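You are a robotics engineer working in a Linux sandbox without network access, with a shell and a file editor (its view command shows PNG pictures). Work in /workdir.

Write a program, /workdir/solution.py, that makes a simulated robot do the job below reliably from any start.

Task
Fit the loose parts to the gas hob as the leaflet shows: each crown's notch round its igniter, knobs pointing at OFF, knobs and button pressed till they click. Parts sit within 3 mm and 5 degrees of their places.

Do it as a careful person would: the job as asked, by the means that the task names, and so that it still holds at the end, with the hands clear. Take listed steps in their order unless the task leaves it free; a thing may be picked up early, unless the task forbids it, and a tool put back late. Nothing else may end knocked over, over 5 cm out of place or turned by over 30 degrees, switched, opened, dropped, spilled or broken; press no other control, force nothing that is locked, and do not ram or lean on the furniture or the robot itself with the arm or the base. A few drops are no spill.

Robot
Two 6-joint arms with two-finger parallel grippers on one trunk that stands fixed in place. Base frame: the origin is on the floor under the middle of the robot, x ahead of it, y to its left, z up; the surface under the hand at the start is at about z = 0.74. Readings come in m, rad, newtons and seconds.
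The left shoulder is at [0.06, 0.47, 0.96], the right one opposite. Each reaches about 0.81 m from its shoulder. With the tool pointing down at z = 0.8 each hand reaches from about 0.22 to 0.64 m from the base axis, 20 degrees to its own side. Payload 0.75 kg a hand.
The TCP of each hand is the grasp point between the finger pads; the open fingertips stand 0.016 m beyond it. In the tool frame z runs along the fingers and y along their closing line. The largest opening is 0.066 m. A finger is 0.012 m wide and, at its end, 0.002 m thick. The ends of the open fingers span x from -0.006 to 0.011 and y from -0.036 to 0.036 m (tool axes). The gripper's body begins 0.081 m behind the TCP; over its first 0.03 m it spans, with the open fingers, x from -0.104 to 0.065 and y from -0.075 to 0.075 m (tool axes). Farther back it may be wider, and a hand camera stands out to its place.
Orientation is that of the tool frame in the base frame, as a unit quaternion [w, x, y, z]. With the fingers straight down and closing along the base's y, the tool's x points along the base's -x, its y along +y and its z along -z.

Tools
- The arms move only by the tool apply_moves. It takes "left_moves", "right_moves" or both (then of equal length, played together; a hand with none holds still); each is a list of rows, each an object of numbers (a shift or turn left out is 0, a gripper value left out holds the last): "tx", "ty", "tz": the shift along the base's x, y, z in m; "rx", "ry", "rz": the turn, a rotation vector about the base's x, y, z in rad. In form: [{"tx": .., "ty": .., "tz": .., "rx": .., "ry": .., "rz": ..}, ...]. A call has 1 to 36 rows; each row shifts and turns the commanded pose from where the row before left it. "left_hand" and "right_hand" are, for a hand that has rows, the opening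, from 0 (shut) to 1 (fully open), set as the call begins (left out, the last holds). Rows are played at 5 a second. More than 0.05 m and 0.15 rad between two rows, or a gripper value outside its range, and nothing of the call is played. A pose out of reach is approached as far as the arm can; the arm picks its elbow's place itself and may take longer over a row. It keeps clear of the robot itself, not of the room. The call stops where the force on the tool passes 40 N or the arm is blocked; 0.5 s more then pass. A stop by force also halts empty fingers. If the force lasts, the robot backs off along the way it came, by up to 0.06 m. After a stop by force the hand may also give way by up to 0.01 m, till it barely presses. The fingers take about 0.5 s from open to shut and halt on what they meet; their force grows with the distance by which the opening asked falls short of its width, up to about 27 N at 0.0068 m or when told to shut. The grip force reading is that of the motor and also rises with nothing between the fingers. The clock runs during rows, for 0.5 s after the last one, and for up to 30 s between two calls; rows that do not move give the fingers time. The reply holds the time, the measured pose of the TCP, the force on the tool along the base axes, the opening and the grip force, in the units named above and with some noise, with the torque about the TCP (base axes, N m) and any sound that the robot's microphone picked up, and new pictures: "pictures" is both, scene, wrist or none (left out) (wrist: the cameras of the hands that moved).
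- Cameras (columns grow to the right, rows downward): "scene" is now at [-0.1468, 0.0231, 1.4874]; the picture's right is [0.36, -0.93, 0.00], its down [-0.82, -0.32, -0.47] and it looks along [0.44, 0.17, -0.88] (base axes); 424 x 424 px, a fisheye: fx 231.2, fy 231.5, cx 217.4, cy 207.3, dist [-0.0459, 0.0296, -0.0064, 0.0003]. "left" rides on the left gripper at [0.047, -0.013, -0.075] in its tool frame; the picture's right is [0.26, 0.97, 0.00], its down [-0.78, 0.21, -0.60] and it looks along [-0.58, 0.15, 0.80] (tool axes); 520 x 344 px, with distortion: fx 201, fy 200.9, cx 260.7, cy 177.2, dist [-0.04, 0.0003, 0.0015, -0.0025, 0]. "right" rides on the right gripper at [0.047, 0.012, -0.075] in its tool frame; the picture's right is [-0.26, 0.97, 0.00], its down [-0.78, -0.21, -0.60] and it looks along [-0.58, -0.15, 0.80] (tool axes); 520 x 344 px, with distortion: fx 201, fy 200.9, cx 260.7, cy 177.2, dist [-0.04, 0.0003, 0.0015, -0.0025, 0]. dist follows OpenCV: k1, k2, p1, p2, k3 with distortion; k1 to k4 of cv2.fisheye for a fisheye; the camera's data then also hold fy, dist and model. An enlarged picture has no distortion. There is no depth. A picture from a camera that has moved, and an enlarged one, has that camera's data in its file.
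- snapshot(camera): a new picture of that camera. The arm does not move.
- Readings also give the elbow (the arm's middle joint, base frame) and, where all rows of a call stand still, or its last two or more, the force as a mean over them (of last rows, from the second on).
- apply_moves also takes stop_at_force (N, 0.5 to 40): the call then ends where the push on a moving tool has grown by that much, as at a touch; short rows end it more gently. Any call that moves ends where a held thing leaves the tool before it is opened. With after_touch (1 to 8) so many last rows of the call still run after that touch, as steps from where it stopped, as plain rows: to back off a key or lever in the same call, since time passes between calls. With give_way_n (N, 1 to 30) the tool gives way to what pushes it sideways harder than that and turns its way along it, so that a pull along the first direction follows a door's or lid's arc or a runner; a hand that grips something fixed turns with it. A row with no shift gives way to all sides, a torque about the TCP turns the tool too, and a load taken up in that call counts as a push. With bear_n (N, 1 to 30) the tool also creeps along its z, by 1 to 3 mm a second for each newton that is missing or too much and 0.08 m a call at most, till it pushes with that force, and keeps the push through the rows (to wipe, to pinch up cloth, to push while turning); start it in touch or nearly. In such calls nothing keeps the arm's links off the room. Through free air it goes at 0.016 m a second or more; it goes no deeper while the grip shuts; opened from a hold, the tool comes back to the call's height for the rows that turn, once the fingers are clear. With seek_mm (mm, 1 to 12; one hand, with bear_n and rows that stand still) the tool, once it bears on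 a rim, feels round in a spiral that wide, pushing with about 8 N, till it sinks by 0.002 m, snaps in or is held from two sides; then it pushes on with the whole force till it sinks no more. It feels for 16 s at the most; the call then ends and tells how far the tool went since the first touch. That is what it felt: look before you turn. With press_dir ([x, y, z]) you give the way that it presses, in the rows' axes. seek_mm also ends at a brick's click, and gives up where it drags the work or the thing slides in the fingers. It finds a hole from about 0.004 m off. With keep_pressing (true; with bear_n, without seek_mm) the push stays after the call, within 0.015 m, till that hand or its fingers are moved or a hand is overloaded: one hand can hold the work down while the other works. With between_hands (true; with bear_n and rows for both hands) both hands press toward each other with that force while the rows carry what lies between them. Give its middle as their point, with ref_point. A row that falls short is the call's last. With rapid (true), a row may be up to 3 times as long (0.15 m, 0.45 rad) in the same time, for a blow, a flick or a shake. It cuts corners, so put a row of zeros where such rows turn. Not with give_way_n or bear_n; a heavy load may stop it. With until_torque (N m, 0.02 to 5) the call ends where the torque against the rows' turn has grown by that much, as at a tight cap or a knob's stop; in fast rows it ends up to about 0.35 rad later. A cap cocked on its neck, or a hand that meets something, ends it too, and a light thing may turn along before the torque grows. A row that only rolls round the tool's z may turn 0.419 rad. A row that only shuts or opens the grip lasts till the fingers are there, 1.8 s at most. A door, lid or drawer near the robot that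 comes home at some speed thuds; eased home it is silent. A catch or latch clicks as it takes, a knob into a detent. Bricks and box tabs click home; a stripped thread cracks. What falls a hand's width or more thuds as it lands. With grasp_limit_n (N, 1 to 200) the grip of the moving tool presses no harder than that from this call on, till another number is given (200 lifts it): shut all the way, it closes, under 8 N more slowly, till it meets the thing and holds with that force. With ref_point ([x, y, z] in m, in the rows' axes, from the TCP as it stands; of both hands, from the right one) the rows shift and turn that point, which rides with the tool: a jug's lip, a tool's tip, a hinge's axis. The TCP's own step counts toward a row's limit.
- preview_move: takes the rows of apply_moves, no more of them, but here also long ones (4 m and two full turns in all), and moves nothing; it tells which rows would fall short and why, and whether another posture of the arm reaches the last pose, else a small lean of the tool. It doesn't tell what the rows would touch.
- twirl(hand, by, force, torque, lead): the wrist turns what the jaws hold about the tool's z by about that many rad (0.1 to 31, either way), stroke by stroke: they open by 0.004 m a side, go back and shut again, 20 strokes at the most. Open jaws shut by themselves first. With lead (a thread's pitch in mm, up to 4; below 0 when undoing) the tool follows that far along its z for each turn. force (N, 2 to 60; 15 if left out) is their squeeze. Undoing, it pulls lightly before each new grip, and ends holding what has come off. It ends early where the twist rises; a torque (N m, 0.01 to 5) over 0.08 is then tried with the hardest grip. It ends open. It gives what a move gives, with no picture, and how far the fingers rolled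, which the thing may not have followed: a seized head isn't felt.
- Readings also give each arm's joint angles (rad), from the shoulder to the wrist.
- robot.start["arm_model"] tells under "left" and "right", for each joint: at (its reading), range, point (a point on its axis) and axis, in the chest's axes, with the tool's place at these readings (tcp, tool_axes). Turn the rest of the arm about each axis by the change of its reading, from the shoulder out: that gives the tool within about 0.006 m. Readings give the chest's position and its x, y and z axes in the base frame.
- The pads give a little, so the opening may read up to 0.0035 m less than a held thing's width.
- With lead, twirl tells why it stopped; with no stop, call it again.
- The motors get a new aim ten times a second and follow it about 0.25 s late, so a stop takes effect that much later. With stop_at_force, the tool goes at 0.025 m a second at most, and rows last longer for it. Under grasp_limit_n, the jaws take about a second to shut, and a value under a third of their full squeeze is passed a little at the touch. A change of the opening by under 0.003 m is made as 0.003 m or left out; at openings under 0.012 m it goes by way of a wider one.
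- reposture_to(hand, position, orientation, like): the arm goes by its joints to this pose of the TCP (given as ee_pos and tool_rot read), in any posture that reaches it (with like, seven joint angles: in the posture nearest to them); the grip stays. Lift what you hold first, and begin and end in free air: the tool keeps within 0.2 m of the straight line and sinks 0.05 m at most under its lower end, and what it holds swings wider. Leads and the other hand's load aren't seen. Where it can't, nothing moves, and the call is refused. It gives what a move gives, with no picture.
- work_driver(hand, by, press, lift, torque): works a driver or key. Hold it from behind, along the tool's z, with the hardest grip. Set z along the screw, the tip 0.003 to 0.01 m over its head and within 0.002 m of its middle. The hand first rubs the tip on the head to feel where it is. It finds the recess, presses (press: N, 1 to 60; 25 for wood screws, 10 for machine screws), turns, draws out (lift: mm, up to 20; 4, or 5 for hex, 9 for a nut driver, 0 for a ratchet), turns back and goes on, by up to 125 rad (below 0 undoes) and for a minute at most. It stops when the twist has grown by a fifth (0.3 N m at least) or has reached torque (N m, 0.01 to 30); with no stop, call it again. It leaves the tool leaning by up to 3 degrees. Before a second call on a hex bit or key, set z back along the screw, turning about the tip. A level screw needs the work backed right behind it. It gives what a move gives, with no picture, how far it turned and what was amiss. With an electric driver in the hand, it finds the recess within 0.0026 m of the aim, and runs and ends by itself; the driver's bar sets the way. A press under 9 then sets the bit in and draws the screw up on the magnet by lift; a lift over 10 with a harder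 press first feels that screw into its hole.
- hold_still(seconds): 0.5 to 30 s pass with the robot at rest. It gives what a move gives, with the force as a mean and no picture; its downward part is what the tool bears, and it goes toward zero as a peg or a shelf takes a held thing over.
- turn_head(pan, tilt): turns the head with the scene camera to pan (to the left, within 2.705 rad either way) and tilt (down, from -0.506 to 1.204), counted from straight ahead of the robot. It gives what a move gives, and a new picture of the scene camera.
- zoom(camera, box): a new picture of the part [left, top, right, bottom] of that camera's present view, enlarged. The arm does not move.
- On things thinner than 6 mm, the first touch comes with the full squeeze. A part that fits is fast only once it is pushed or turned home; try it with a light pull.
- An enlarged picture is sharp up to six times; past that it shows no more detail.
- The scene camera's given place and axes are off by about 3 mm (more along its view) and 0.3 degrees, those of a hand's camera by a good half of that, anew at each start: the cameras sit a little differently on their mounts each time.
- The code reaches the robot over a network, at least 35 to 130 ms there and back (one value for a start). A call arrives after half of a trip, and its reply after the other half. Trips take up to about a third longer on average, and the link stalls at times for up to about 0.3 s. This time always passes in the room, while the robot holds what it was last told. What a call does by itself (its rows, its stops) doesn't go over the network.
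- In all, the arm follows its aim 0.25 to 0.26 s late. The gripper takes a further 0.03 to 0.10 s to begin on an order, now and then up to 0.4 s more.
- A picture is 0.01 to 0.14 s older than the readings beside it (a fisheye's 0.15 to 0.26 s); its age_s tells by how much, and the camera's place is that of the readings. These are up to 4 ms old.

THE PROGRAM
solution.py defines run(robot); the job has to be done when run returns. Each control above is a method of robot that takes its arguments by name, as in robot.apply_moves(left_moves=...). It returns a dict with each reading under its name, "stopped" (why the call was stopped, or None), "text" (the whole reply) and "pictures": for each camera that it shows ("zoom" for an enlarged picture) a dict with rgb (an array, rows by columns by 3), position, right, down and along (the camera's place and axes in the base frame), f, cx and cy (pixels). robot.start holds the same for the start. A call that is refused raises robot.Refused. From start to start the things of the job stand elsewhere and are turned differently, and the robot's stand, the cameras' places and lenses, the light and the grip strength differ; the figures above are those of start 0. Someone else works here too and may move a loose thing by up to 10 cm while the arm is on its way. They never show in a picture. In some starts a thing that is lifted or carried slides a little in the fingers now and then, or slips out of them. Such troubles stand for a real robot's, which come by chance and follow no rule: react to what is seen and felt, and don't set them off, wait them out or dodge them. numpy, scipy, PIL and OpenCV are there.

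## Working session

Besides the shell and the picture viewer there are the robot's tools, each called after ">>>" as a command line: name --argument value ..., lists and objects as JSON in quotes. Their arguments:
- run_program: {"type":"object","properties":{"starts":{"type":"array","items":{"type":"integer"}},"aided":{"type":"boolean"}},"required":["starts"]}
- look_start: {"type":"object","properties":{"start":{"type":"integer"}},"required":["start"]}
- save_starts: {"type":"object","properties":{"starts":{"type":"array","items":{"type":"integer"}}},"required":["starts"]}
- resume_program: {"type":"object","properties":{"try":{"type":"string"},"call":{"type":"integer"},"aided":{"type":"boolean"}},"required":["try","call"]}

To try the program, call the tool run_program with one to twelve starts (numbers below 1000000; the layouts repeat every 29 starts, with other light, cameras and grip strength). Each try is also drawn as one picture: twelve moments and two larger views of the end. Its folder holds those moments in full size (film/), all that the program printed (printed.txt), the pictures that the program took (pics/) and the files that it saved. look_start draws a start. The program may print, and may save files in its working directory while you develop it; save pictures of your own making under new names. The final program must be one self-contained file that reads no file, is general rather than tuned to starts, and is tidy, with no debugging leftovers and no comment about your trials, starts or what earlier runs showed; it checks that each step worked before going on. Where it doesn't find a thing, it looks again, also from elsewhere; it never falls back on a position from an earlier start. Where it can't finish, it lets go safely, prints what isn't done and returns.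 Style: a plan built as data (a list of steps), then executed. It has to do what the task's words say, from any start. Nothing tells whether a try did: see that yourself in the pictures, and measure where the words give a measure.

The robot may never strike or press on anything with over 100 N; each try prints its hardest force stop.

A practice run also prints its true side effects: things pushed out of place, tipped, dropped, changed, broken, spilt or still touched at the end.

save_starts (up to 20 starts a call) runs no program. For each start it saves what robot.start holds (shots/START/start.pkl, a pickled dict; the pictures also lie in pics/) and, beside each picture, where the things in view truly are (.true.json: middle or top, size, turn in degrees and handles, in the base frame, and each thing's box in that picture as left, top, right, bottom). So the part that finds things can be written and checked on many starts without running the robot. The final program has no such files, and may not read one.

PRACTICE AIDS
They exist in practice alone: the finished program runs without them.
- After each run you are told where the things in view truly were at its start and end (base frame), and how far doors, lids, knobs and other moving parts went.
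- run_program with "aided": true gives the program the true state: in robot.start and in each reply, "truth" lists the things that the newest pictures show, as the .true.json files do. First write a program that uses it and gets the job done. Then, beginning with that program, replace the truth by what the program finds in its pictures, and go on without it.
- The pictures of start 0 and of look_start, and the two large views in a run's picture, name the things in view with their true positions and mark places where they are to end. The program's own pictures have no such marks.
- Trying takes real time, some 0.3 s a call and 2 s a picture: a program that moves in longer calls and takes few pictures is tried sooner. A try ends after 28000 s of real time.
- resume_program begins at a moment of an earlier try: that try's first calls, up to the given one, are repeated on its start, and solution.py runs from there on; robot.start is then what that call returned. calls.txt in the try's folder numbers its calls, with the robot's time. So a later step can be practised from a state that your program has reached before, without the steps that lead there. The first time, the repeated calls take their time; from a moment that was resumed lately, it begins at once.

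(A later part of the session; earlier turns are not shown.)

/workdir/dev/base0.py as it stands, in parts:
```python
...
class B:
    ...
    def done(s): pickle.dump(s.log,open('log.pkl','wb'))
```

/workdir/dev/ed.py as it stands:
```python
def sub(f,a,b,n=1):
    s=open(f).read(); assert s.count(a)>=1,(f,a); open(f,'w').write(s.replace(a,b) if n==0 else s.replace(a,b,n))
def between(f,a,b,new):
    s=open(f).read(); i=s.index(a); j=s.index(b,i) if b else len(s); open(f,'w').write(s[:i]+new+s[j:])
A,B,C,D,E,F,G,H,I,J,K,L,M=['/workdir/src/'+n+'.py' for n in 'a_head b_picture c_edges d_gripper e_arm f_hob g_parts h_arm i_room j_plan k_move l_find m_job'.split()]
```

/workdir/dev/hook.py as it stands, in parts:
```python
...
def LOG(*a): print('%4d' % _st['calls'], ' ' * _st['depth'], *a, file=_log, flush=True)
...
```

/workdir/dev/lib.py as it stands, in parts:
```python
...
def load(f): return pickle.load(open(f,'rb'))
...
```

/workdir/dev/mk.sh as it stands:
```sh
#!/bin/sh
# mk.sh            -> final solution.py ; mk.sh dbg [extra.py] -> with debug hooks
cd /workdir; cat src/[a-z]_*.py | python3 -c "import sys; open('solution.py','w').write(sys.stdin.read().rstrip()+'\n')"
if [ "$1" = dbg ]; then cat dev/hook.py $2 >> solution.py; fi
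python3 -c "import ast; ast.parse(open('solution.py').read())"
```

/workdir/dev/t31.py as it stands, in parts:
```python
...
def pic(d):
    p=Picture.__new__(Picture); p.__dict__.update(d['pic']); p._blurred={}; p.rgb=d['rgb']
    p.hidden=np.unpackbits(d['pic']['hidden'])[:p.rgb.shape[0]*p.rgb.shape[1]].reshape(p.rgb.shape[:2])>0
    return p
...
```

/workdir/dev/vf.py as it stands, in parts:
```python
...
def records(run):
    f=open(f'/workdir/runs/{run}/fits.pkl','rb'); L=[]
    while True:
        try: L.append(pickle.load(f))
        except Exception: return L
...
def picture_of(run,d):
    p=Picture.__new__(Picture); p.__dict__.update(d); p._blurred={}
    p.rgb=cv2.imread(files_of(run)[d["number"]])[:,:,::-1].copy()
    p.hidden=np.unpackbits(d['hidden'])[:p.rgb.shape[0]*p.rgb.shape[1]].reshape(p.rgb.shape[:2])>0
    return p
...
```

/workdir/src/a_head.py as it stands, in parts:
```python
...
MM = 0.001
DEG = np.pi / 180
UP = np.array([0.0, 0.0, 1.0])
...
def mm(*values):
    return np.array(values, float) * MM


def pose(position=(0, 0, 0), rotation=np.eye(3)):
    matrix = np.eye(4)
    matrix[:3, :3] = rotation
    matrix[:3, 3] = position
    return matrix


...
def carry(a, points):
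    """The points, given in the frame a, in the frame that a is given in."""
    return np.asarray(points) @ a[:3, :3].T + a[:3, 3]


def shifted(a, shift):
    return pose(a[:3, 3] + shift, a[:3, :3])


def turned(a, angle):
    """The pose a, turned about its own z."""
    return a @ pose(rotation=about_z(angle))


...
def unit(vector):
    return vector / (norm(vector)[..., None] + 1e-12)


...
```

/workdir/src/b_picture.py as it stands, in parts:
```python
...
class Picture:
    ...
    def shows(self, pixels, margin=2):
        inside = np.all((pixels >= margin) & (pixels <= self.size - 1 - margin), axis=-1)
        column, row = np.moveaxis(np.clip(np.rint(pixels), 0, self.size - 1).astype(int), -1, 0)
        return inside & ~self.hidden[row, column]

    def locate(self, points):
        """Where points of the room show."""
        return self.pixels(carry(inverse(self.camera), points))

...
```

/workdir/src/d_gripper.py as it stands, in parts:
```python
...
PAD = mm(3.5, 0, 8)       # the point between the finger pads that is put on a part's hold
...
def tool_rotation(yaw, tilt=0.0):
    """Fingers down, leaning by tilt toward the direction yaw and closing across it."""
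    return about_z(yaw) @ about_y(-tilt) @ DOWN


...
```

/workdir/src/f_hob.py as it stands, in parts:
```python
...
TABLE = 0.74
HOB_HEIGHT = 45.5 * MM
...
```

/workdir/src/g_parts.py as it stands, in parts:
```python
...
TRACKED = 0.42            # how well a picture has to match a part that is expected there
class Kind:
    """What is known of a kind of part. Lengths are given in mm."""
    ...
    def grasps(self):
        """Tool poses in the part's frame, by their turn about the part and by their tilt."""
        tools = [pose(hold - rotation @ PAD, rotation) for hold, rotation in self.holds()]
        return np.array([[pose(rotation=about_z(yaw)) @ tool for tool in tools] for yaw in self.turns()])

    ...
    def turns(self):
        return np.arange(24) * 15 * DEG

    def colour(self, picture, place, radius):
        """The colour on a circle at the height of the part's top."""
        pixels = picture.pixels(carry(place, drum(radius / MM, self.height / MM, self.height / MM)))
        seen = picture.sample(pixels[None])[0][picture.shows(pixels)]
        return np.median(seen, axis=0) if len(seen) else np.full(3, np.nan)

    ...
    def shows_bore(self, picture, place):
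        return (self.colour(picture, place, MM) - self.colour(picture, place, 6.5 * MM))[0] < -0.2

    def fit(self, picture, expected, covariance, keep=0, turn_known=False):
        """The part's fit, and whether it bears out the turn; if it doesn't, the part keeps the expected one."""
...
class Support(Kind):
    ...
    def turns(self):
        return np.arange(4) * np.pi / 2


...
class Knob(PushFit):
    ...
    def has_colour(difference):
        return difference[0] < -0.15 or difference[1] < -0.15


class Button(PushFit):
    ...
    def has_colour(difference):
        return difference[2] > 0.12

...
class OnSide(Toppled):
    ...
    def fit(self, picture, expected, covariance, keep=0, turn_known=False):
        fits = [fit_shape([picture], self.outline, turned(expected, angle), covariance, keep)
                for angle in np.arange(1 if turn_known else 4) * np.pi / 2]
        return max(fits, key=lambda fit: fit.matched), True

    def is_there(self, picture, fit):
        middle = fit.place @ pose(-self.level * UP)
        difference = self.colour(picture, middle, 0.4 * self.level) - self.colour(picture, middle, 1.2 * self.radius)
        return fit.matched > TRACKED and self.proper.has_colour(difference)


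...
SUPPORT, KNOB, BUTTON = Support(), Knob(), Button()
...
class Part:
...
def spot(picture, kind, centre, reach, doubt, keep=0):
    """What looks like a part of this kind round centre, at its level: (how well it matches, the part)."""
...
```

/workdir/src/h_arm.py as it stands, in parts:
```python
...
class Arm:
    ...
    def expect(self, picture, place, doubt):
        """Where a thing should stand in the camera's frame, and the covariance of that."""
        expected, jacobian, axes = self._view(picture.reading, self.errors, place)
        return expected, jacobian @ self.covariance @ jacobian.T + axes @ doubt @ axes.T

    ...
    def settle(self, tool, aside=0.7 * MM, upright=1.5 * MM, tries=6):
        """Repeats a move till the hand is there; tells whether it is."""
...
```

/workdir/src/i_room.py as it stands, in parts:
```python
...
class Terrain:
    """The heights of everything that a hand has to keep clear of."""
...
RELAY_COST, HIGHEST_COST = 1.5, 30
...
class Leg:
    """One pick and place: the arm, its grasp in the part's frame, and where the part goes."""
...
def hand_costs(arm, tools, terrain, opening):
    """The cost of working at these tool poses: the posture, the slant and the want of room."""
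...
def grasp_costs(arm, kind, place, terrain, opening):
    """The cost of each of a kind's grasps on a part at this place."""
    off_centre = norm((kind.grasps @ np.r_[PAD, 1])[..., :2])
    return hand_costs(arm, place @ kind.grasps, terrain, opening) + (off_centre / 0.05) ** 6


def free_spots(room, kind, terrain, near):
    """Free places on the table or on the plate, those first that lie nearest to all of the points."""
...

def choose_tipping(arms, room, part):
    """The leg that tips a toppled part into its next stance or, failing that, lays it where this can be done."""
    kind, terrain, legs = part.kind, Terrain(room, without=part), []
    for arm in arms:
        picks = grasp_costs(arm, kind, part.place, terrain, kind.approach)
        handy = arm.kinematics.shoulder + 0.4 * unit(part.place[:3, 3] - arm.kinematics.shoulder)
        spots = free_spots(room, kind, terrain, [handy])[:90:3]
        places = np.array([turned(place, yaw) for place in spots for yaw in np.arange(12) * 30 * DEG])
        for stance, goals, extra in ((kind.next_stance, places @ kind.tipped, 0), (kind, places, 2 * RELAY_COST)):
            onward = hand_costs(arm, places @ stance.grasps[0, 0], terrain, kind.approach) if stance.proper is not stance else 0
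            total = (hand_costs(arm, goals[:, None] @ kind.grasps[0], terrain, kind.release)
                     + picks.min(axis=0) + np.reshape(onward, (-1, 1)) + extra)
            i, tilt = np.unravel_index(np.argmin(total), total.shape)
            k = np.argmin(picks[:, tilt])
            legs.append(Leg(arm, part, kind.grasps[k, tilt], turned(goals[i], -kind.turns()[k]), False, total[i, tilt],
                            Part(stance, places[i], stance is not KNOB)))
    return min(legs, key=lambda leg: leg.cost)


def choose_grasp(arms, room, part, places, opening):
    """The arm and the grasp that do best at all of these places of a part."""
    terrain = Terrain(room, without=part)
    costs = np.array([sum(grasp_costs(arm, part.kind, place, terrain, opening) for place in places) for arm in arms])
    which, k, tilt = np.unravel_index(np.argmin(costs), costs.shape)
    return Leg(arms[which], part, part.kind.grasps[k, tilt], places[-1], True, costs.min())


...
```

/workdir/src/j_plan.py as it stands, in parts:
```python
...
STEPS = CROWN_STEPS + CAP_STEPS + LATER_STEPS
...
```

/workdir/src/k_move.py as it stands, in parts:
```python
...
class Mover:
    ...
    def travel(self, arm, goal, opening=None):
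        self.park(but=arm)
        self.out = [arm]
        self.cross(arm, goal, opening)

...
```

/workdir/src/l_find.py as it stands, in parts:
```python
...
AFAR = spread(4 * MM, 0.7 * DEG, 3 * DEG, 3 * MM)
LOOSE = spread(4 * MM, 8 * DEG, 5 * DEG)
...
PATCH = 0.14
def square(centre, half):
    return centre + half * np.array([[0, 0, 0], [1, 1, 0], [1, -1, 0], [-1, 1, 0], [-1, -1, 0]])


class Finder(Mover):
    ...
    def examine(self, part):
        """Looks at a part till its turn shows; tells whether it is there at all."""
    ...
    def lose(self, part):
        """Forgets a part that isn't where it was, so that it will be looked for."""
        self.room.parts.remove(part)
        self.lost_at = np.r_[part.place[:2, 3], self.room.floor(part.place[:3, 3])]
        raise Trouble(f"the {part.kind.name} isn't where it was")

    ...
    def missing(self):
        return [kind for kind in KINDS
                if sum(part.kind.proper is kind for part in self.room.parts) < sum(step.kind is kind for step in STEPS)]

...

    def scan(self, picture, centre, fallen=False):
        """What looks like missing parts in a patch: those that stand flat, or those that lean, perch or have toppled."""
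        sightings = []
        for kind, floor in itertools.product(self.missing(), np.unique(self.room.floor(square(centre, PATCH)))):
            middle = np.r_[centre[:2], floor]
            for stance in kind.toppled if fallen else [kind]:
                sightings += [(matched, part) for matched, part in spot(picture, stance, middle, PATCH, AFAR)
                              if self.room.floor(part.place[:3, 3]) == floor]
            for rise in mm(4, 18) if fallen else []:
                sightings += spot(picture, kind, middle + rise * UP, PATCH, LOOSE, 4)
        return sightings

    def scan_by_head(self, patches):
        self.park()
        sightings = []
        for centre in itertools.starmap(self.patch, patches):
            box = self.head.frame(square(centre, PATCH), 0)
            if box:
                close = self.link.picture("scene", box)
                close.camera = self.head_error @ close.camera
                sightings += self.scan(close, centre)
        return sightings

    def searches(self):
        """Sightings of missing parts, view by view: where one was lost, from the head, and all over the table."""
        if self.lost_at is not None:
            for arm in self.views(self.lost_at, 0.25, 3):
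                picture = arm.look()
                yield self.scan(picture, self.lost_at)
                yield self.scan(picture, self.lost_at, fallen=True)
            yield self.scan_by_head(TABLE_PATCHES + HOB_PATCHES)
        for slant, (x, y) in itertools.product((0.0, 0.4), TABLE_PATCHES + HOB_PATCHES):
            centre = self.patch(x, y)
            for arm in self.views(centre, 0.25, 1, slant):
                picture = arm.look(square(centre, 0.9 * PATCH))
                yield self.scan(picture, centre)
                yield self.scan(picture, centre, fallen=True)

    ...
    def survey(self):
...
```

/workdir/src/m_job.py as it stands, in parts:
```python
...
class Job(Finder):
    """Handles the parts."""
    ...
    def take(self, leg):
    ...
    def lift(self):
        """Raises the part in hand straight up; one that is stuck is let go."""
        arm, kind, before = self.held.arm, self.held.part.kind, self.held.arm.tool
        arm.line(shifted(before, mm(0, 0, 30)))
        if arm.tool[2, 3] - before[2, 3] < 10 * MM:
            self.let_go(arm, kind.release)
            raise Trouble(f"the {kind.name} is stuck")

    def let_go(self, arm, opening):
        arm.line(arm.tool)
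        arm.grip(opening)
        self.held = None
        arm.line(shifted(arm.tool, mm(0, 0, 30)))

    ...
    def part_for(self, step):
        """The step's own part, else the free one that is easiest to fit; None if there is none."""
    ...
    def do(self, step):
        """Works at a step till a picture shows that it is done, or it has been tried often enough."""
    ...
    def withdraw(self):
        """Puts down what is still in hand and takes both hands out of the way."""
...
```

```bash
cd /workdir && python3 - <<'EOF'
exec(open('dev/ed.py').read())
between(L,'    def scan(self','    def scan_by_head','''    def scan(self, picture, centre, askew=False):
        """What looks like missing parts in a patch: those that lie flat, or else those that lean or perch."""
        sightings = []
        for kind, floor in itertools.product(self.missing(), np.unique(self.room.floor(square(centre, PATCH)))):
            middle = np.r_[centre[:2], floor]
            if askew:
                for rise in mm(4, 18):
                    sightings += spot(picture, kind, middle + rise * UP, PATCH, LOOSE, 4)
                continue
            for stance in [kind] if self.lost_at is None else [kind, *kind.toppled]:
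                sightings += [(matched, part) for matched, part in spot(picture, stance, middle, PATCH, AFAR)
                              if self.room.floor(part.place[:3, 3]) == floor]
        return sightings

''')
sub(L,'fallen=True','askew=True',0)
sub(G,'''        return fit.matched > TRACKED and self.proper.has_colour(difference)''','''        return fit.matched > 0.5 and self.proper.has_colour(difference)''')
between(I,'def choose_tipping','def choose_grasp','''def choose_tipping(arms, room, part):
    """The leg that tips a toppled part into its next stance or, failing that, lays it where this can be done."""
    kind, terrain, legs = part.kind, Terrain(room, without=part), []
    for arm in arms:
        picks = grasp_costs(arm, kind, part.place, terrain, kind.approach)
        handy = arm.kinematics.shoulder + 0.4 * unit(part.place[:3, 3] - arm.kinematics.shoulder)
        spots = free_spots(room, kind, terrain, [handy])[:90:3]
        places = np.array([turned(place, yaw) for place in spots for yaw in np.arange(12) * 30 * DEG])
        for stance, goals, extra in ((kind.next_stance, places @ kind.tipped, 0), (kind, places, 2 * RELAY_COST)):
            total = hand_costs(arm, goals[:, None] @ kind.grasps[0], terrain, kind.release) + picks.min(axis=0) + extra
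            if stance is not kind.proper:
                total += hand_costs(arm, places[:, None] @ stance.grasps[0, 0], terrain, kind.approach)
            i, tilt = np.unravel_index(np.argmin(total), total.shape)
            k = np.argmin(picks[:, tilt])
            result = Part(stance, places[i], turn_known=not stance.period)
            goal = turned(goals[i], -kind.turns()[k])
            legs.append(Leg(arm, part, kind.grasps[k, tilt], goal, False, total[i, tilt], result))
    return min(legs, key=lambda leg: leg.cost)


''')
EOF
cat > dev/x_right.py <<'EOF'


def _run(robot):
    job = Job(robot); job.survey(); room = job.room
    rng = np.random.default_rng(int(room.parts[0].place[0, 3] * 1e5))
    for n, step in enumerate(STEPS[::-1][:3]):
        try:
            part = job.part_for(step)
            kind = part.kind; terrain = Terrain(room, without=part)
            job.examine(part)
            on_hob = rng.random() < 0.5
            near = carry(room.hob, [rng.uniform(-.1, .05), rng.uniform(-.2, -.03), 0]) if on_hob else np.array([rng.uniform(.33, .5), room.hob[1, 3] - rng.uniform(.33, .5), TABLE])
            big = Kind('x', 45, 20, 0, 0, 0)
            spot_ = free_spots(room, big, terrain, [near])[0]
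            best = None; gapz = rng.choice([2, 12]) * MM
            for arm in job.arms:
                pick = grasp_costs(arm, kind, part.place, terrain, kind.approach)[:, 0]
                k = np.argmin(pick)
                tools = np.array([pose(spot_[:3, 3] + (kind.radius + gapz) * UP - tool_rotation(y, 50 * DEG) @ PAD, tool_rotation(y, 50 * DEG)) for y in np.arange(24) * 15 * DEG])
                c = hand_costs(arm, tools, terrain, kind.release) + rng.random(24)
                if best is None or pick[k] + c.min() < best[0]: best = (pick[k] + c.min(), arm, kind.grasps[k, 0], tools[np.argmin(c)])
            cost, arm, grasp, tool = best
            job.take(Leg(arm, part, grasp, spot_, False, cost)); job.lift()
            job.travel(arm, shifted(tool, mm(0, 0, 30))); arm.settle(tool, 2 * MM, 2 * MM)
            job.let_go(arm, kind.approach)
            part.place = spot_; LOG('DROPPED', on_hob, gapz)
            job.lose(part)
        except Trouble as e:
            pass
        job.do(step)
    job.withdraw()
EOF
sh dev/mk.sh dbg dev/x_right.py && python3 - <<'EOF'
exec(open('/workdir/dev/lib.py').read())
# does shows_bore reject upright knobs/buttons?
import collections
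C=collections.Counter(); V=[]
for run in sorted(glob.glob('runs/018_*')):
    f=open(run+'/fits.pkl','rb')
    pics={int(os.path.basename(p).split('_')[0]):p for p in glob.glob(run+'/pics/*.png')}
    while True:
        try: d=pickle.load(f)
        except EOFError: break
        if d['shape'] in('knob','spark button') and d['matched']>.42:
            V.append((run,d))
print(len(V)); print(sorted(pics.items())[:5])
EOF
cat dev/vf.py
```

```text
728
[(0, 'runs/018_start21/pics/000_right.png'), (4, 'runs/018_start21/pics/004_scene.png'), (5, 'runs/018_start21/pics/005_zoom.png'), (6, 'runs/018_start21/pics/006_zoom.png'), (7, 'runs/018_start21/pics/007_zoom.png')]
"""vf.py run call[:k] ... -> view/a.png with the fits drawn (green fit, red expected)"""
exec(open('/workdir/dev/lib.py').read())
def records(run):
    f=open(f'/workdir/runs/{run}/fits.pkl','rb'); L=[]
    while True:
        try: L.append(pickle.load(f))
        except Exception: return L
import functools
@functools.cache
def files_of(run):
    calls=[l.split() for l in open(f'/workdir/runs/{run}/calls.txt')]
    N=[int(c[0]) for c in calls if c[3] in('zoom','snapshot','turn_head')]
    F=sorted((f for f in glob.glob(f'/workdir/runs/{run}/pics/*.png') if not os.path.basename(f).startswith('000')),key=lambda f:int(os.path.basename(f).split('_')[0]))
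    return dict(zip(N,F))
def picture_of(run,d):
    p=Picture.__new__(Picture); p.__dict__.update(d); p._blurred={}
    p.rgb=cv2.imread(files_of(run)[d["number"]])[:,:,::-1].copy()
    p.hidden=np.unpackbits(d['hidden'])[:p.rgb.shape[0]*p.rgb.shape[1]].reshape(p.rgb.shape[:2])>0
    return p
def shape_of(r):
    if r['shape']=='hob': return HOB_SHAPE
    if r['shape']=='other':
        s=Shape(); s.rows=r['rows']; s.solids=r['solids']; return s
    return [k for k in KINDS + KNOB.toppled + BUTTON.toppled if k.name + ('' if k.proper is k else ' ' + type(k).__name__)==r['shape']][0].shape
if __name__=='__main__':
    args=sys.argv[1:]; scale=1; cols=3; L=[]; run=None; raw=False
    for a in args:
        if a[0]=='x': scale=float(a[1:]); continue
        if a[0]=='c': cols=int(a[1:]); continue
        if a=='raw': raw=not raw; continue
        if 'start' in a: run=a; R=records(run); continue
        n,_,k=a.partition(':'); M=[r for r in R if r['pics'][0]['number']==int(n)]
        if not M:
            L.append(cv2.resize(cv2.imread(files_of(run)[int(n)]),None,fx=scale,fy=scale)); continue
        items=[M[int(k)]] if k else M
        p=picture_of(run,items[0]['pics'][0])
        L.append(draw(p,[] if raw else [(shape_of(r),r['place'],(0,255,0)) for r in items],scale,'%s %s m%.2f %s'%(n,items[-1]['shape'],items[-1]['matched'],items[-1]['note'])))
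    grid(L,min(cols,len(L)))
```

```bash
cd /workdir && cat > dev/t33.py <<'EOF'
exec(open('/workdir/dev/vf.py').read().split("if __name__")[0])
V={'knob':[],'spark button':[]}
for run in sorted(os.path.basename(r) for r in glob.glob('runs/018_*')):
    for r in records(run):
        if r['shape'] in V and r['matched']>.42:
            k=KNOB if r['shape']=='knob' else BUTTON
            p=picture_of(run,r['pics'][0])
            V[r['shape']].append(((k.colour(p,r['place'],MM)-k.colour(p,r['place'],6.5*MM))[0],run,r['pics'][0]['number'],r['note']))
for k,v in V.items():
    v=[x for x in v if np.isfinite(x[0])]; v.sort(); print(k,len(v),np.percentile([x[0] for x in v],[0,1,5,50,95,100])); print(v[:6])
EOF
python3 dev/t33.py
```

```text
knob 553 [-0.1852 -0.1506 -0.079  -0.0088  0.0216  0.1607]
[(np.float32(-0.18517613), '018_start19', 606, 'mark 1.00'), (np.float32(-0.18496561), '018_start19', 606, 'mark 1.00'), (np.float32(-0.15560246), '018_start14', 671, 'mark 1.00'), (np.float32(-0.15559101), '018_start14', 671, 'mark 1.00'), (np.float32(-0.15553904), '018_start21', 696, 'mark 1.00'), (np.float32(-0.15553904), '018_start21', 696, 'mark 1.00')]
spark button 175 [-0.1213 -0.0819 -0.0413 -0.0004  0.0408  0.1288]
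[(np.float32(-0.121310234), '018_start16', 751, 'mark 0.00'), (np.float32(-0.11948013), '018_start14', 791, 'mark 0.00'), (np.float32(-0.068749905), '018_start20', 10, 'mark 0.00 spot'), (np.float32(-0.06618881), '018_start12', 760, 'mark 0.00'), (np.float32(-0.052088737), '018_start21', 918, 'mark 0.00'), (np.float32(-0.051847935), '018_start14', 835, 'mark 0.00')]
```

```bash
cd /workdir && cat > dev/t34.py <<'EOF'
exec(open('/workdir/dev/t31.py').read().split('L=[]')[0])
V={KNOB:[],BUTTON:[]}
for f in sorted(glob.glob('runs/019*/top_*.pkl')):
    d=load(f); p=pic(d); n=int(d['tag'][-1]); k=KNOB if n else BUTTON; name='hob knob' if n else 'spark button cap'
    off=(d['hob'][:3,3]-d['thob'])*[1,1,0]
    for t in d['truth']:
        if t['name']==name and t['tilt']>170:
            P=np.array(t['centre'])+off; P[2]=TABLE+HOB_HEIGHT*(P[2]>.78); st=k.toppled[0]
            if not p.shows(p.locate(P),40): continue
            fit,_=st.fit(p,*p.expect(pose(P),AFAR),4)
            if fit.matched>.5: V[k].append((round(float((st.colour(p,fit.place,MM)-st.colour(p,fit.place,6.5*MM))[0]),2),d['tag'][0]))
for k,v in V.items(): print(k.name,sorted(v)[::-1][:30], len(v))
EOF
python3 dev/t34.py
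```

```text
knob [(nan, 'w'), (nan, 'p'), (nan, 'c'), (-0.1, 'w'), (-0.44, 'c'), (-0.57, 'c'), (-0.59, 'w'), (-0.6, 'c'), (-0.62, 'c'), (-0.64, 'c'), (-0.65, 'c'), (-0.67, 'w'), (-0.67, 'c'), (-0.68, 'c'), (-0.68, 'c'), (-0.69, 'w'), (-0.7, 'w'), (-0.71, 'w'), (-0.73, 'w'), (-0.74, 'w'), (-0.74, 'c'), (-0.75, 'p'), (-0.75, 'c'), (-0.76, 'w'), (-0.76, 'c'), (-0.76, 'c'), (-0.77, 'w'), (-0.77, 'w'), (-0.77, 'c'), (-0.78, 'p')] 111
spark button [(-0.35, 'c'), (-0.43, 'c'), (-0.61, 'c'), (-0.63, 'c'), (-0.69, 'w'), (-0.7, 'w'), (-0.71, 'p'), (-0.72, 'w'), (-0.72, 'c'), (-0.75, 'c'), (-0.8, 'p'), (-0.88, 'w'), (-0.88, 'c'), (-0.89, 'p'), (-0.98, 'c'), (-0.98, 'c'), (-1.03, 'p'), (-1.11, 'c'), (-1.22, 'c')] 19
```

```bash
cd /workdir && sed -i 's/6.5 \* MM))\[0\] < -0.2/6.5 * MM))[0] < -0.3/' src/g_parts.py && grep -n "< -0.3" src/g_parts.py && sh dev/mk.sh dbg dev/x_right.py
```

```text
57:        return (self.colour(picture, place, MM) - self.colour(picture, place, 6.5 * MM))[0] < -0.3
135:        return fit.matched > 0.5 and (brighter < -0.3 or (brighter < 0 and warmer < -0.1))
```

>>> run_program --starts '[22,23,24,25]' --aided true

```text
start 22: the program ran to its end; ended at 613 s after 401 calls; force stops 0; side effects: none; picture: runs/020_start22/film.png
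truly, at the start (base frame, m): medium burner crown middle [0.604, -0.082, 0.751], turned 178.0 degrees; medium burner cap middle [0.49, -0.367, 0.746], turned -99.0 degrees; pan support middle [0.42, 0.595, 0.763], turned -73.0 degrees; medium burner crown middle [0.337, -0.095, 0.751], turned 124.0 degrees; medium burner cap middle [0.638, -0.179, 0.746], turned -18.0 degrees; pan support middle [0.674, 0.658, 0.763], turned -112.0 degrees; small burner crown middle [0.471, -0.046, 0.751], turned -23.0 degrees; small burner cap middle [0.483, -0.136, 0.746], turned -160.0 degrees; pan support middle [0.462, 0.783, 0.763], turned 176.0 degrees; hob knob middle [0.371, -0.219, 0.752], turned 20.0 degrees; hob knob middle [0.387, -0.35, 0.752], turned -43.0 degrees; hob knob middle [0.542, -0.241, 0.752], turned -8.0 degrees; spark button cap middle [0.313, -0.205, 0.748], turned 105.0 degrees; gas hob middle [0.49, 0.25, 0.773], turned -90.0 degrees
truly, at the end (base frame, m): medium burner crown middle [0.604, -0.082, 0.751], turned 178.0 degrees; medium burner cap middle [0.49, -0.367, 0.746], turned -99.0 degrees; pan support middle [0.42, 0.595, 0.763], turned -73.0 degrees; medium burner crown middle [0.337, -0.095, 0.751], turned 124.0 degrees; medium burner cap middle [0.638, -0.179, 0.746], turned -18.0 degrees; pan support middle [0.674, 0.658, 0.763], turned -112.0 degrees; small burner crown middle [0.471, -0.046, 0.751], turned -23.0 degrees; small burner cap middle [0.483, -0.136, 0.746], turned -160.0 degrees; pan support middle [0.462, 0.783, 0.763], turned 176.0 degrees; hob knob middle [0.352, 0.165, 0.801], turned -90.0 degrees; hob knob middle [0.436, -0.233, 0.757], turned 19.0 degrees; hob knob middle [0.352, 0.11, 0.801], turned -91.0 degrees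; gas hob middle [0.49, 0.25, 0.773], turned -90.0 degrees

start 23: the program ran to its end; ended at 1062 s after 616 calls; force stops 3, the hardest at 40 N; side effects: none; picture: runs/020_start23/film.png
truly, at the start (base frame, m): medium burner crown middle [0.627, -0.145, 0.751], turned -99.0 degrees; medium burner cap middle [0.418, -0.222, 0.746], turned -5.0 degrees; pan support middle [0.322, 0.571, 0.763], turned -82.0 degrees; medium burner crown middle [0.32, -0.163, 0.751], turned -170.0 degrees; medium burner cap middle [0.609, -0.412, 0.746], turned 123.0 degrees; pan support middle [0.503, 0.599, 0.763], turned -86.0 degrees; small burner crown middle [0.507, -0.115, 0.751], turned -50.0 degrees; small burner cap middle [0.443, -0.321, 0.746], turned 22.0 degrees; pan support middle [0.449, 0.779, 0.763], turned 166.0 degrees; hob knob middle [0.409, -0.147, 0.752], turned 125.0 degrees; hob knob middle [0.403, -0.415, 0.752], turned -139.0 degrees; hob knob middle [0.332, -0.268, 0.752], turned -76.0 degrees; spark button cap middle [0.541, -0.29, 0.748], turned -162.0 degrees; gas hob middle [0.44, 0.2, 0.773], turned -90.0 degrees
truly, at the end (base frame, m): medium burner crown middle [0.627, -0.145, 0.751], turned -99.0 degrees; medium burner cap middle [0.418, -0.222, 0.746], turned -5.0 degrees; pan support middle [0.322, 0.571, 0.763], turned -82.0 degrees; medium burner crown middle [0.32, -0.163, 0.751], turned -170.0 degrees; medium burner cap middle [0.609, -0.412, 0.746], turned 123.0 degrees; pan support middle [0.503, 0.599, 0.763], turned -86.0 degrees; small burner crown middle [0.507, -0.115, 0.751], turned -50.0 degrees; small burner cap middle [0.443, -0.321, 0.746], turned 22.0 degrees; pan support middle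 [0.449, 0.779, 0.763], turned 166.0 degrees; hob knob middle [0.302, 0.115, 0.801], turned -88.0 degrees; hob knob middle [0.302, 0.06, 0.801], turned -89.0 degrees; hob knob middle [0.301, -0.346, 0.752], turned -146.0 degrees; spark button cap middle [0.385, 0.005, 0.797], turned 153.0 degrees

start 24: the program ran to its end; ended at 673 s after 400 calls; force stops 0; side effects: none; picture: runs/020_start24/film.png
truly, at the start (base frame, m): medium burner crown middle [0.577, -0.065, 0.751], turned -80.0 degrees; medium burner cap middle [0.525, -0.199, 0.746], turned 154.0 degrees; pan support middle [0.381, 0.602, 0.763], turned -88.0 degrees; medium burner crown middle [0.363, -0.096, 0.751], turned -84.0 degrees; medium burner cap middle [0.687, -0.148, 0.746], turned -123.0 degrees; pan support middle [0.66, 0.614, 0.763], turned -91.0 degrees; small burner crown middle [0.454, -0.044, 0.751], turned -98.0 degrees; small burner cap middle [0.579, -0.322, 0.746], turned 26.0 degrees; pan support middle [0.457, 0.824, 0.763], turned -71.0 degrees; hob knob middle [0.378, -0.283, 0.752], turned 64.0 degrees; hob knob middle [0.355, -0.198, 0.752], turned 96.0 degrees; hob knob middle [0.416, -0.218, 0.752], turned 12.0 degrees; spark button cap middle [0.458, -0.357, 0.748], turned 59.0 degrees; gas hob middle [0.49, 0.25, 0.773], turned -90.0 degrees
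truly, at the end (base frame, m): medium burner crown middle [0.577, -0.065, 0.751], turned -80.0 degrees; medium burner cap middle [0.525, -0.199, 0.746], turned 154.0 degrees; pan support middle [0.381, 0.602, 0.763], turned -88.0 degrees; medium burner crown middle [0.363, -0.096, 0.751], turned -84.0 degrees; medium burner cap middle [0.687, -0.148, 0.746], turned -123.0 degrees; pan support middle [0.66, 0.614, 0.763], turned -91.0 degrees; small burner crown middle [0.454, -0.044, 0.751], turned -98.0 degrees; small burner cap middle [0.579, -0.322, 0.746], turned 26.0 degrees; pan support middle [0.457, 0.824, 0.763], turned -71.0 degrees; hob knob middle [0.378, -0.283, 0.752], turned 64.0 degrees; hob knob middle [0.352, 0.165, 0.801], turned -92.0 degrees; hob knob middle [0.352, 0.11, 0.801], turned -90.0 degrees; spark button cap middle [0.435, 0.055, 0.797], turned 62.0 degrees

start 25: the program ran to its end; ended at 555 s after 371 calls; force stops 0; side effects: none; picture: runs/020_start25/film.png
truly, at the start (base frame, m): medium burner crown middle [0.524, 0.038, 0.751], turned -172.0 degrees; medium burner cap middle [0.395, -0.08, 0.746], turned 83.0 degrees; pan support middle [0.343, 0.703, 0.763], turned -99.0 degrees; medium burner crown middle [0.292, 0.039, 0.751], turned -142.0 degrees; medium burner cap middle [0.584, -0.144, 0.746], turned 122.0 degrees; pan support middle [0.648, 0.71, 0.763], turned -173.0 degrees; small burner crown middle [0.399, 0.013, 0.751], turned -94.0 degrees; small burner cap middle [0.327, -0.254, 0.746], turned -173.0 degrees; pan support middle [0.348, 0.928, 0.763], turned -4.0 degrees; hob knob middle [0.307, -0.059, 0.752], turned 25.0 degrees; hob knob middle [0.299, -0.123, 0.752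], turned -136.0 degrees; hob knob middle [0.472, -0.201, 0.752], turned -122.0 degrees; spark button cap middle [0.486, -0.287, 0.748], turned -149.0 degrees; gas hob middle [0.44, 0.35, 0.773], turned -90.0 degrees; gas hob leaflet middle [0.775, 0.274, 0.873], turned -82.0 degrees
truly, at the end (base frame, m): medium burner crown middle [0.524, 0.038, 0.751], turned -172.0 degrees; medium burner cap middle [0.395, -0.08, 0.746], turned 83.0 degrees; pan support middle [0.343, 0.703, 0.763], turned -99.0 degrees; medium burner crown middle [0.292, 0.039, 0.751], turned -142.0 degrees; medium burner cap middle [0.584, -0.144, 0.746], turned 122.0 degrees; pan support middle [0.648, 0.71, 0.763], turned -173.0 degrees; small burner crown middle [0.399, 0.013, 0.751], turned -94.0 degrees; small burner cap middle [0.327, -0.254, 0.746], turned -173.0 degrees; pan support middle [0.348, 0.928, 0.763], turned -4.0 degrees; hob knob middle [0.302, 0.265, 0.801], turned -90.0 degrees; hob knob middle [0.302, 0.21, 0.801], turned -89.0 degrees; hob knob middle [0.472, -0.201, 0.752], turned -122.0 degrees; spark button cap middle [0.385, 0.155, 0.797], turned 149.0 degrees; gas hob middle [0.44, 0.35, 0.773], turned -90.0 degrees
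```

```bash
cd /workdir && for s in 22 23 24 25; do echo "=== $s"; grep -E "DROPPED|TROUBLE|STOPPED|REMEDY|ACT |INSERTED|SEEK|FINISHED|CRASH|ADOPT|LEG|END" runs/020_start$s/log.txt | cut -c1-200 | sed 's/  */ /g; s/q \[.*//' | grep -v "ADOPT 0"; done
```

```text
=== 22
 19 ADOPT 41 sightings -> 13
 32 ACT find
 35 LEG right spark button from [-175.4 -454.6 -45.5 0.0 0.0 0.0] to [-35.0 -480.0 -45.5 0.0 0.0 0.0] relay cost 2.5 tilt 30 
 52 DROPPED False 0.012
 52 TROUBLE the spark button isn't where it was
 52 ACT find
 56 ADOPT 2 sightings -> [('toppled spark button', '[-59.2 -453.0 -45.5 0.0 0.0 -21.2]')]
 56 LEG right toppled spark button from [-59.2 -453.0 -45.5 0.0 0.0 -21.2] to [-52.3 -532.4 -37.7 78.5 -45.3 98.6] relay cost 2.4 tilt 30 
 79 LEG right spark button from [-48.0 -540.0 -45.5 0.0 0.0 120.0] to [-191.0 -280.0 -45.5 0.0 0.0 150.0] relay cost 2.3 tilt 0 
 105 LEG left spark button from [-191.0 -280.0 -45.5 0.0 0.0 150.0] to [-55.0 -195.0 3.7 -0.0 -0.0 -179.8] final cost 0.7 tilt 8 
 143 INSERTED spark button True [0.3 -0.2 -0.3 -0.0 -0.1 -0.5]
 149 ACT press_home
 149 LEG left spark button from [-55.0 -194.8 4.0 -0.5 0.3 179.7] to [-55.0 -194.8 4.0 -0.5 0.3 179.7] final cost 0.2 tilt 8 
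 174 END spark button True 266s
 177 LEG right knob from [-117.9 -467.7 -45.5 0.0 0.0 109.9] to [-15.0 -140.0 0.0 0.0 0.0 0.0] relay cost 3.3 tilt 30 
 196 DROPPED True 0.002
 196 TROUBLE the knob isn't where it was
 196 ACT find
 202 ADOPT 1 sightings -> [('toppled knob', '[-12.8 -153.0 -0.7 9.6 7.7 -129.9]')]
 202 LEG right toppled knob from [-12.8 -153.0 -0.7 9.6 7.7 -129.9] to [-83.2 -171.3 11.7 20.1 -75.1 25.3] relay cost 3.0 tilt 42 
 236 LEG left knob from [-99.4 -182.3 0.0 0.0 0.0 -44.4] to [-138.0 -85.0 3.3 0.0 0.0 0.2] final cost 0.2 tilt 0 
 265 INSERTED left knob True [0.1 0.2 0.1 -0.6 -0.0 0.2]
 271 ACT press_home
 271 LEG left knob from [-137.8 -85.0 3.6 0.1 -0.1 -0.2] to [-137.8 -85.0 3.6 0.1 -0.1 -0.2] final cost 0.0 tilt 0 
 293 END left knob True 421s
 296 LEG right knob from [-101.4 -597.5 -45.5 0.0 0.0 46.8] to [-55.0 -480.0 -45.5 0.0 0.0 0.0] relay cost 2.2 tilt 30 
 313 DROPPED False 0.002
 313 TROUBLE the knob isn't where it was
 313 ACT find
 317 ADOPT 2 sightings -> [('toppled knob', '[-52.4 -480.8 -45.5 0.0 0.0 -74.3]')]
 319 LEG right knob from [55.1 -490.5 -45.5 0.0 0.0 82.0] to [-182.0 -280.0 -45.5 0.0 0.0 135.0] relay cost 2.4 tilt 8 
 342 LEG left knob from [-182.0 -280.0 -45.5 0.0 0.0 135.0] to [-138.0 -140.0 3.3 0.0 0.0 0.2] final cost 0.6 tilt 0 
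 375 INSERTED middle knob True [0.1 0.4 0.5 -0.2 0.1 -0.4]
 381 ACT press_home
 381 LEG left knob from [-137.9 -139.5 4.0 -0.0 -0.1 -0.4] to [-137.9 -139.5 4.0 -0.0 -0.1 -0.4] final cost 0.0 tilt 0 
 399 END middle knob True 542s
 400 FINISHED 545s clock 612.5
=== 23
 19 ADOPT 45 sightings -> 13
 32 ACT find
 35 LEG left spark button from [97.4 -488.1 -45.5 0.0 0.0 0.0] to [45.0 -40.0 0.0 0.0 0.0 0.0] relay cost inf tilt 30 
 38 STOPPED apply_moves stopped in row 8 (left hand): the force on the tool passed its limit at 40 N (the readings are from after the stop); the commanded pose is now the measured one
 39 STOPPED apply_moves stopped in row 15 (left hand): the force on the tool passed its limit at 40 N (the readings are from after the stop); the commanded pose is now the measured one
 40 STOPPED apply_moves stopped in row 17 (left hand): the force on the tool passed its limit at 40 N (the readings are from after the stop); the commanded pose is now the measured one
 40 TROUBLE the left arm didn't get through
 40 LEG right spark button from [97.4 -488.1 -45.5 0.0 0.0 0.0] to [-55.0 -195.0 3.7 0.0 0.0 89.9] final cost 0.8 tilt 16 
 83 INSERTED spark button True [0.5 0.4 -0.1 -0.0 -0.1 0.1]
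 89 ACT press_home
 89 LEG left spark button from [-54.9 -195.1 4.0 0.4 0.7 90.0] to [-54.9 -195.1 4.0 0.4 0.7 90.0] final cost 0.2 tilt 16 
 118 TROUBLE the spark button isn't where it was
 118 ACT find
 124 ADOPT 2 sightings -> [('spark button', '[-55.3 -193.8 -0.6 4.1 1.4 0.1]')]
 132 TROUBLE the spark button isn't where it was
 132 ACT find
 142 ADOPT 1 sightings -> []
 154 ADOPT 4 sightings -> [('spark button', '[-56.0 -191.6 8.1 -6.4 -3.5 -0.1]')]
 161 CHECK spark button REMEDY [-1.1 3.5 2.8 11.4 0.0] [-56.0 -192.0 800.0] yaw -73 tilt 28 ERR [-0.9 1.9 -0.1] 0.0
 161 LEG left spark button from [-56.1 -191.5 6.5 -9.8 -5.7 -0.0] to [-55.0 -195.0 3.7 0.0 0.0 -75.1] final cost 0.8 tilt 16 
 164 TROUBLE the spark button lies otherwise than planned for
 167 CHECK spark button REMEDY [0.8 -0.5 2.5 28.2 0.0] [-56.0 -192.0 800.0] yaw -73 tilt 28 ERR [0.2 -0.1 -1.3] 0.0
 170 CHECK spark button REMEDY [0.3 -0.5 2.5 28.3 0.0] [-56.0 -192.0 800.0] yaw -73 tilt 28 ERR [-0.2 -0.1 -1.2] 0.0
 170 LEG left spark button from [-54.7 -195.5 6.2 -26.0 -11.2 0.1] to [-55.0 -195.0 3.7 -0.0 -0.0 -135.1] final cost 0.9 tilt 18 
 207 INSERTED spark button True [0.6 -0.7 -1.1 -0.6 -0.2 0.3]
 213 ACT press_home
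 213 LEG left spark button from [-54.8 -195.1 3.2 0.4 -0.5 -134.8] to [-54.8 -195.1 3.2 0.4 -0.5 -134.8] final cost 0.2 tilt 16 
 234 END spark button True 386s
 237 LEG right knob from [-33.3 -346.6 -45.5 -0.0 -0.0 -145.4] to [-35.0 -320.0 -45.5 0.0 0.0 0.0] relay cost 2.4 tilt 30 
 262 DROPPED False 0.012
 262 TROUBLE the knob isn't where it was
 262 ACT find
 267 ADOPT 1 sightings -> [('toppled knob', '[-11.2 -355.8 -45.5 0.0 0.0 0.0]')]
 267 LEG right toppled knob from [-11.2 -355.8 -45.5 0.0 0.0 0.0] to [63.9 -550.1 -29.7 -66.7 -38.5 0.0] relay cost 2.6 tilt 30 
 295 LEG right toppled knob from [56.0 -532.1 -45.5 0.0 0.0 -61.6] to [-193.5 -568.8 -33.8 -96.2 -25.8 -120.9] relay cost 2.0 tilt 47 
 322 LEG right knob from [-175.8 -558.0 -45.5 0.0 0.0 -59.8] to [-102.0 -180.0 0.0 0.0 0.0 90.0] relay cost 2.3 tilt 10 
 354 LEG left knob from [-102.0 -180.0 0.0 0.0 0.0 90.0] to [-138.0 -85.0 3.3 0.0 0.0 -0.1] final cost 0.2 tilt 0 
 387 INSERTED left knob True [-0.3 -0.4 0.5 -0.4 0.3 0.1]
 393 ACT press_home
 393 LEG left knob from [-137.9 -85.0 3.5 0.1 -0.2 1.1] to [-137.9 -85.0 3.5 0.1 -0.2 1.1] final cost 0.0 tilt 0 
 412 END left knob True 578s
 415 LEG right knob from [-112.1 -468.2 -45.5 0.0 0.0 13.4] to [-95.0 -480.0 -45.5 0.0 0.0 0.0] relay cost 2.3 tilt 30 
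 431 DROPPED False 0.012
 431 TROUBLE the knob isn't where it was
 431 ACT find
 439 ADOPT 2 sightings -> []
 439 ADOPT 3 sightings -> []
 441 ADOPT 1 sightings -> []
 441 ADOPT 4 sightings -> []
 465 ADOPT 6 sightings -> [('toppled knob', '[-190.0 -404.0 -45.5 0.0 0.0 0.0]')]
 465 LEG right toppled knob from [-190.0 -404.0 -45.5 0.0 0.0 0.0] to [-56.1 -550.1 -29.7 -11.4 -86.4 -86.9] relay cost 2.5 tilt 30 
 492 LEG right toppled knob from [-60.5 -532.1 -45.5 0.0 0.0 -59.7] to [-173.5 -568.8 -33.8 -96.2 -25.8 -120.9] relay cost 2.1 tilt 40 
 507 TROUBLE the toppled knob has slid too far in the fingers
 508 ACT put_aside
 523 TROUBLE the toppled knob isn't where it was
 523 ACT find
 527 ADOPT 2 sightings -> [('knob', '[-144.6 -545.2 -45.5 0.0 0.0 -56.0]')]
 529 LEG right knob from [-41.8 -614.5 -45.5 0.0 0.0 -48.8] to [-138.0 -140.0 3.3 0.0 0.0 -0.1] final cost 1.3 tilt 8 
 559 INSERTED middle knob True [0.6 0.6 0.6 -0.3 -0.2 0.4]
 566 CHECK middle knob REMEDY [0.4 -0.2 0.0 0.2 2.5] [-138.0 -140.0 802.0] yaw 2 tilt 0 ERR [0.3 -0.2 -1.2] 0.5
 571 CHECK middle knob REMEDY [-0.0 -0.2 0.8 0.2 2.4] [-138.0 -140.0 802.0] yaw 2 tilt 0 ERR [0.0 -0.1 -0.4] 0.4
 571 ACT twist
 571 LEG left knob from [-138.0 -140.2 4.1 -0.1 0.1 2.3] to [-138.0 -140.2 4.1 -0.1 0.1 -0.1] final cost 0.1 tilt 0 
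 596 ACT press_home
 596 LEG left knob from [-137.9 -139.5 3.6 0.1 -0.2 1.1] to [-137.9 -139.5 3.6 0.1 -0.2 1.1] final cost 0.0 tilt 0 
 614 END middle knob True 903s
 615 FINISHED 905s clock 1062.3
=== 24
 19 ADOPT 41 sightings -> 13
 32 ACT find
 35 LEG right spark button from [-33.4 -607.4 -45.5 0.0 0.0 -0.0] to [-15.0 -140.0 0.0 0.0 0.0 0.0] relay cost 3.0 tilt 30 
 56 DROPPED True 0.002
 56 TROUBLE the spark button isn't where it was
 56 ACT find
 68 ADOPT 2 sightings -> [('toppled spark button', '[-12.4 -139.1 0.0 0.0 0.0 44.3]')]
 68 LEG left toppled spark button from [-12.4 -139.1 0.0 0.0 0.0 44.3] to [-140.4 -15.6 7.8 20.1 -75.1 25.3] relay cost 2.9 tilt 20 
 72 TROUBLE the toppled spark button isn't where it was
 72 ACT find
 84 ADOPT 2 sightings -> [('toppled spark button', '[-11.8 -140.0 -1.3 -5.1 7.6 -135.4]')]
 84 LEG right toppled spark button from [-11.8 -140.0 -1.3 -5.1 7.6 -135.4] to [-196.7 -560.0 -37.7 112.1 -0.0 140.9] relay cost 11.8 tilt 46 
 111 LEG right spark button from [-188.0 -560.0 -45.5 0.0 0.0 180.0] to [-55.0 -195.0 3.7 0.0 0.0 119.9] final cost 2.6 tilt 32 
 146 STOPPED apply_moves stopped in row 3 (right hand): it sank and bears again, or is held from two sides; the commanded pose is now the measured one
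 146 SEEK [0.0 1.5 -5.8 0.3 -0.2 0.1] [ 3. 4. -0.]
 148 INSERTED spark button True [1.4 1.3 -0.1 0.5 -1.3 -0.5]
 155 ACT press_home
 155 LEG left spark button from [-54.5 -195.0 3.2 -0.5 0.1 119.4] to [-54.5 -195.0 3.2 -0.5 0.1 119.4] final cost 0.2 tilt 16 
 173 END spark button True 302s
 176 LEG right knob from [-135.9 -447.6 -45.5 -0.0 -0.0 -174.2] to [-15.0 -140.0 0.0 0.0 0.0 0.0] relay cost 2.9 tilt 30 
 192 DROPPED True 0.012
 192 TROUBLE the knob isn't where it was
 192 ACT find
 197 ADOPT 1 sightings -> [('toppled knob', '[-15.0 -140.7 0.0 -0.0 -0.0 -120.5]')]
 197 LEG right toppled knob from [-15.0 -140.7 0.0 -0.0 -0.0 -120.5] to [-195.9 -580.0 -33.8 112.1 -0.0 140.9] relay cost 2.6 tilt 47 
 229 LEG right knob from [-180.5 -580.1 -45.5 -0.0 -0.0 -135.0] to [-182.0 -280.0 -45.5 0.0 0.0 -75.0] relay cost 2.3 tilt 0 
 248 LEG left knob from [-182.0 -280.0 -45.5 0.0 0.0 -75.0] to [-138.0 -85.0 3.3 0.0 0.0 -0.1] final cost 0.5 tilt 8 
 280 INSERTED left knob True [0.3 -0.3 -0.1 -1.2 0.1 0.2]
 286 ACT press_home
 286 LEG left knob from [-137.7 -85.0 3.4 0.2 -0.2 -1.5] to [-137.7 -85.0 3.4 0.2 -0.2 -1.5] final cost 0.0 tilt 0 
 307 END left knob True 469s
 310 LEG left knob from [-75.6 -467.4 -45.5 0.0 0.0 101.7] to [-15.0 -40.0 0.0 0.0 0.0 0.0] relay cost inf tilt 30 
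 314 TROUBLE the left arm didn't get through
 314 LEG right knob from [-75.6 -467.4 -45.5 0.0 0.0 101.7] to [-182.0 -280.0 -45.5 0.0 0.0 15.0] relay cost 2.2 tilt 0 
 339 LEG left knob from [-182.0 -280.0 -45.5 0.0 0.0 15.0] to [-138.0 -140.0 3.3 0.0 0.0 -0.1] final cost 0.5 tilt 8 
 374 INSERTED middle knob True [-0.2 -0.2 0.6 0.3 0.1 -0.6]
 380 ACT press_home
 380 LEG left knob from [-138.0 -139.7 3.4 0.2 -0.2 -0.1] to [-138.0 -139.7 3.4 0.2 -0.2 -0.1] final cost 0.0 tilt 0 
 398 END middle knob True 571s
 399 FINISHED 573s clock 673.3
=== 25
 19 ADOPT 35 sightings -> 13
 32 ACT find
 35 LEG left spark button from [43.7 -636.1 -45.5 0.0 0.0 -0.0] to [-15.0 -140.0 0.0 0.0 0.0 0.0] relay cost inf tilt 30 
 40 TROUBLE the left arm didn't get through
 40 LEG right spark button from [43.7 -636.1 -45.5 0.0 0.0 -0.0] to [-191.0 -360.0 -45.5 0.0 0.0 180.0] relay cost 1.9 tilt 0 
 71 LEG left spark button from [-191.0 -360.0 -45.5 0.0 0.0 180.0] to [-55.0 -195.0 3.7 0.0 0.0 -59.8] final cost 0.2 tilt 0 
 101 INSERTED spark button True [0.2 0.2 -0.6 -0.5 -1.1 0.2]
 107 ACT press_home
 107 LEG left spark button from [-54.7 -195.0 4.1 0.1 -0.4 -59.6] to [-54.7 -195.0 4.1 0.1 -0.4 -59.6] final cost 0.0 tilt 0 
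 122 END spark button True 214s
 124 LEG left knob from [-132.1 -409.9 -45.5 0.0 0.0 114.8] to [-95.0 -40.0 0.0 0.0 0.0 0.0] relay cost 2.8 tilt 30 
 145 DROPPED True 0.002
 145 TROUBLE the knob isn't where it was
 145 ACT find
 149 ADOPT 1 sightings -> [('toppled knob', '[-89.2 -40.5 0.0 -0.0 -0.0 -95.0]')]
 149 LEG left toppled knob from [-89.2 -40.5 0.0 -0.0 -0.0 -95.0] to [-153.5 8.8 11.7 96.2 -25.8 120.9] relay cost 1.8 tilt 40 
 174 LEG left knob from [-134.5 -6.7 0.0 0.0 0.0 13.9] to [-138.0 -85.0 3.3 0.0 0.0 0.2] final cost 0.2 tilt 0 
 177 TROUBLE the knob lies otherwise than planned for
 177 LEG left knob from [-135.2 -2.1 3.0 13.5 1.8 18.2] to [-138.0 -85.0 3.3 0.0 0.0 0.2] final cost 0.3 tilt 14 
 206 INSERTED left knob True [0.1 0.2 0.2 0.2 -0.1 -0.2]
 212 ACT press_home
 212 LEG left knob from [-136.6 -84.8 3.9 0.0 -0.2 0.9] to [-136.6 -84.8 3.9 0.0 -0.2 0.9] final cost 0.1 tilt 0 
 231 END left knob True 344s
 234 LEG left knob from [-143.0 -473.0 -45.5 0.0 0.0 -45.6] to [-55.0 -120.0 0.0 0.0 0.0 0.0] relay cost 2.5 tilt 30 
 258 DROPPED True 0.002
 258 TROUBLE the knob isn't where it was
 258 ACT find
 262 ADOPT 3 sightings -> [('toppled knob', '[-57.3 -119.4 0.0 0.0 0.0 77.2]')]
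 262 LEG left toppled knob from [-57.3 -119.4 0.0 0.0 0.0 77.2] to [-155.9 0.1 11.7 112.1 -0.0 140.9] relay cost 1.8 tilt 40 
 288 LEG left knob from [-136.3 -4.8 0.0 -0.0 -0.0 -133.9] to [-138.0 -140.0 3.3 0.0 0.0 0.2] final cost 0.4 tilt 0 
 291 TROUBLE the knob lies otherwise than planned for
 291 LEG left knob from [-136.1 -0.4 3.0 5.2 16.6 -134.8] to [-138.0 -140.0 3.3 0.0 0.0 0.2] final cost 0.4 tilt 14 
 322 INSERTED middle knob True [0.4 0.3 0.3 -0.8 -0.9 -0.2]
 328 CHECK middle knob REMEDY [0.1 0.0 0.4 0.1 2.9] [-138.0 -140.0 802.0] yaw 3 tilt 0 ERR [0.1 0.0 -0.8] -0.1
 331 CHECK middle knob REMEDY [-0.3 -0.2 0.4 0.4 3.0] [-138.0 -140.0 802.0] yaw 3 tilt 0 ERR [-0.3 -0.1 -0.8] -0.0
 331 ACT twist
 331 LEG left knob from [-138.3 -140.2 3.7 -0.3 0.2 3.2] to [-138.3 -140.2 3.7 -0.3 0.2 0.2] final cost 0.1 tilt 0 
 351 ACT press_home
 351 LEG left knob from [-137.9 -139.5 3.8 0.0 -0.2 0.4] to [-137.9 -139.5 3.8 0.0 -0.2 0.4] final cost 0.1 tilt 0 
 369 END middle knob True 508s
 370 FINISHED 510s clock 554.8
```

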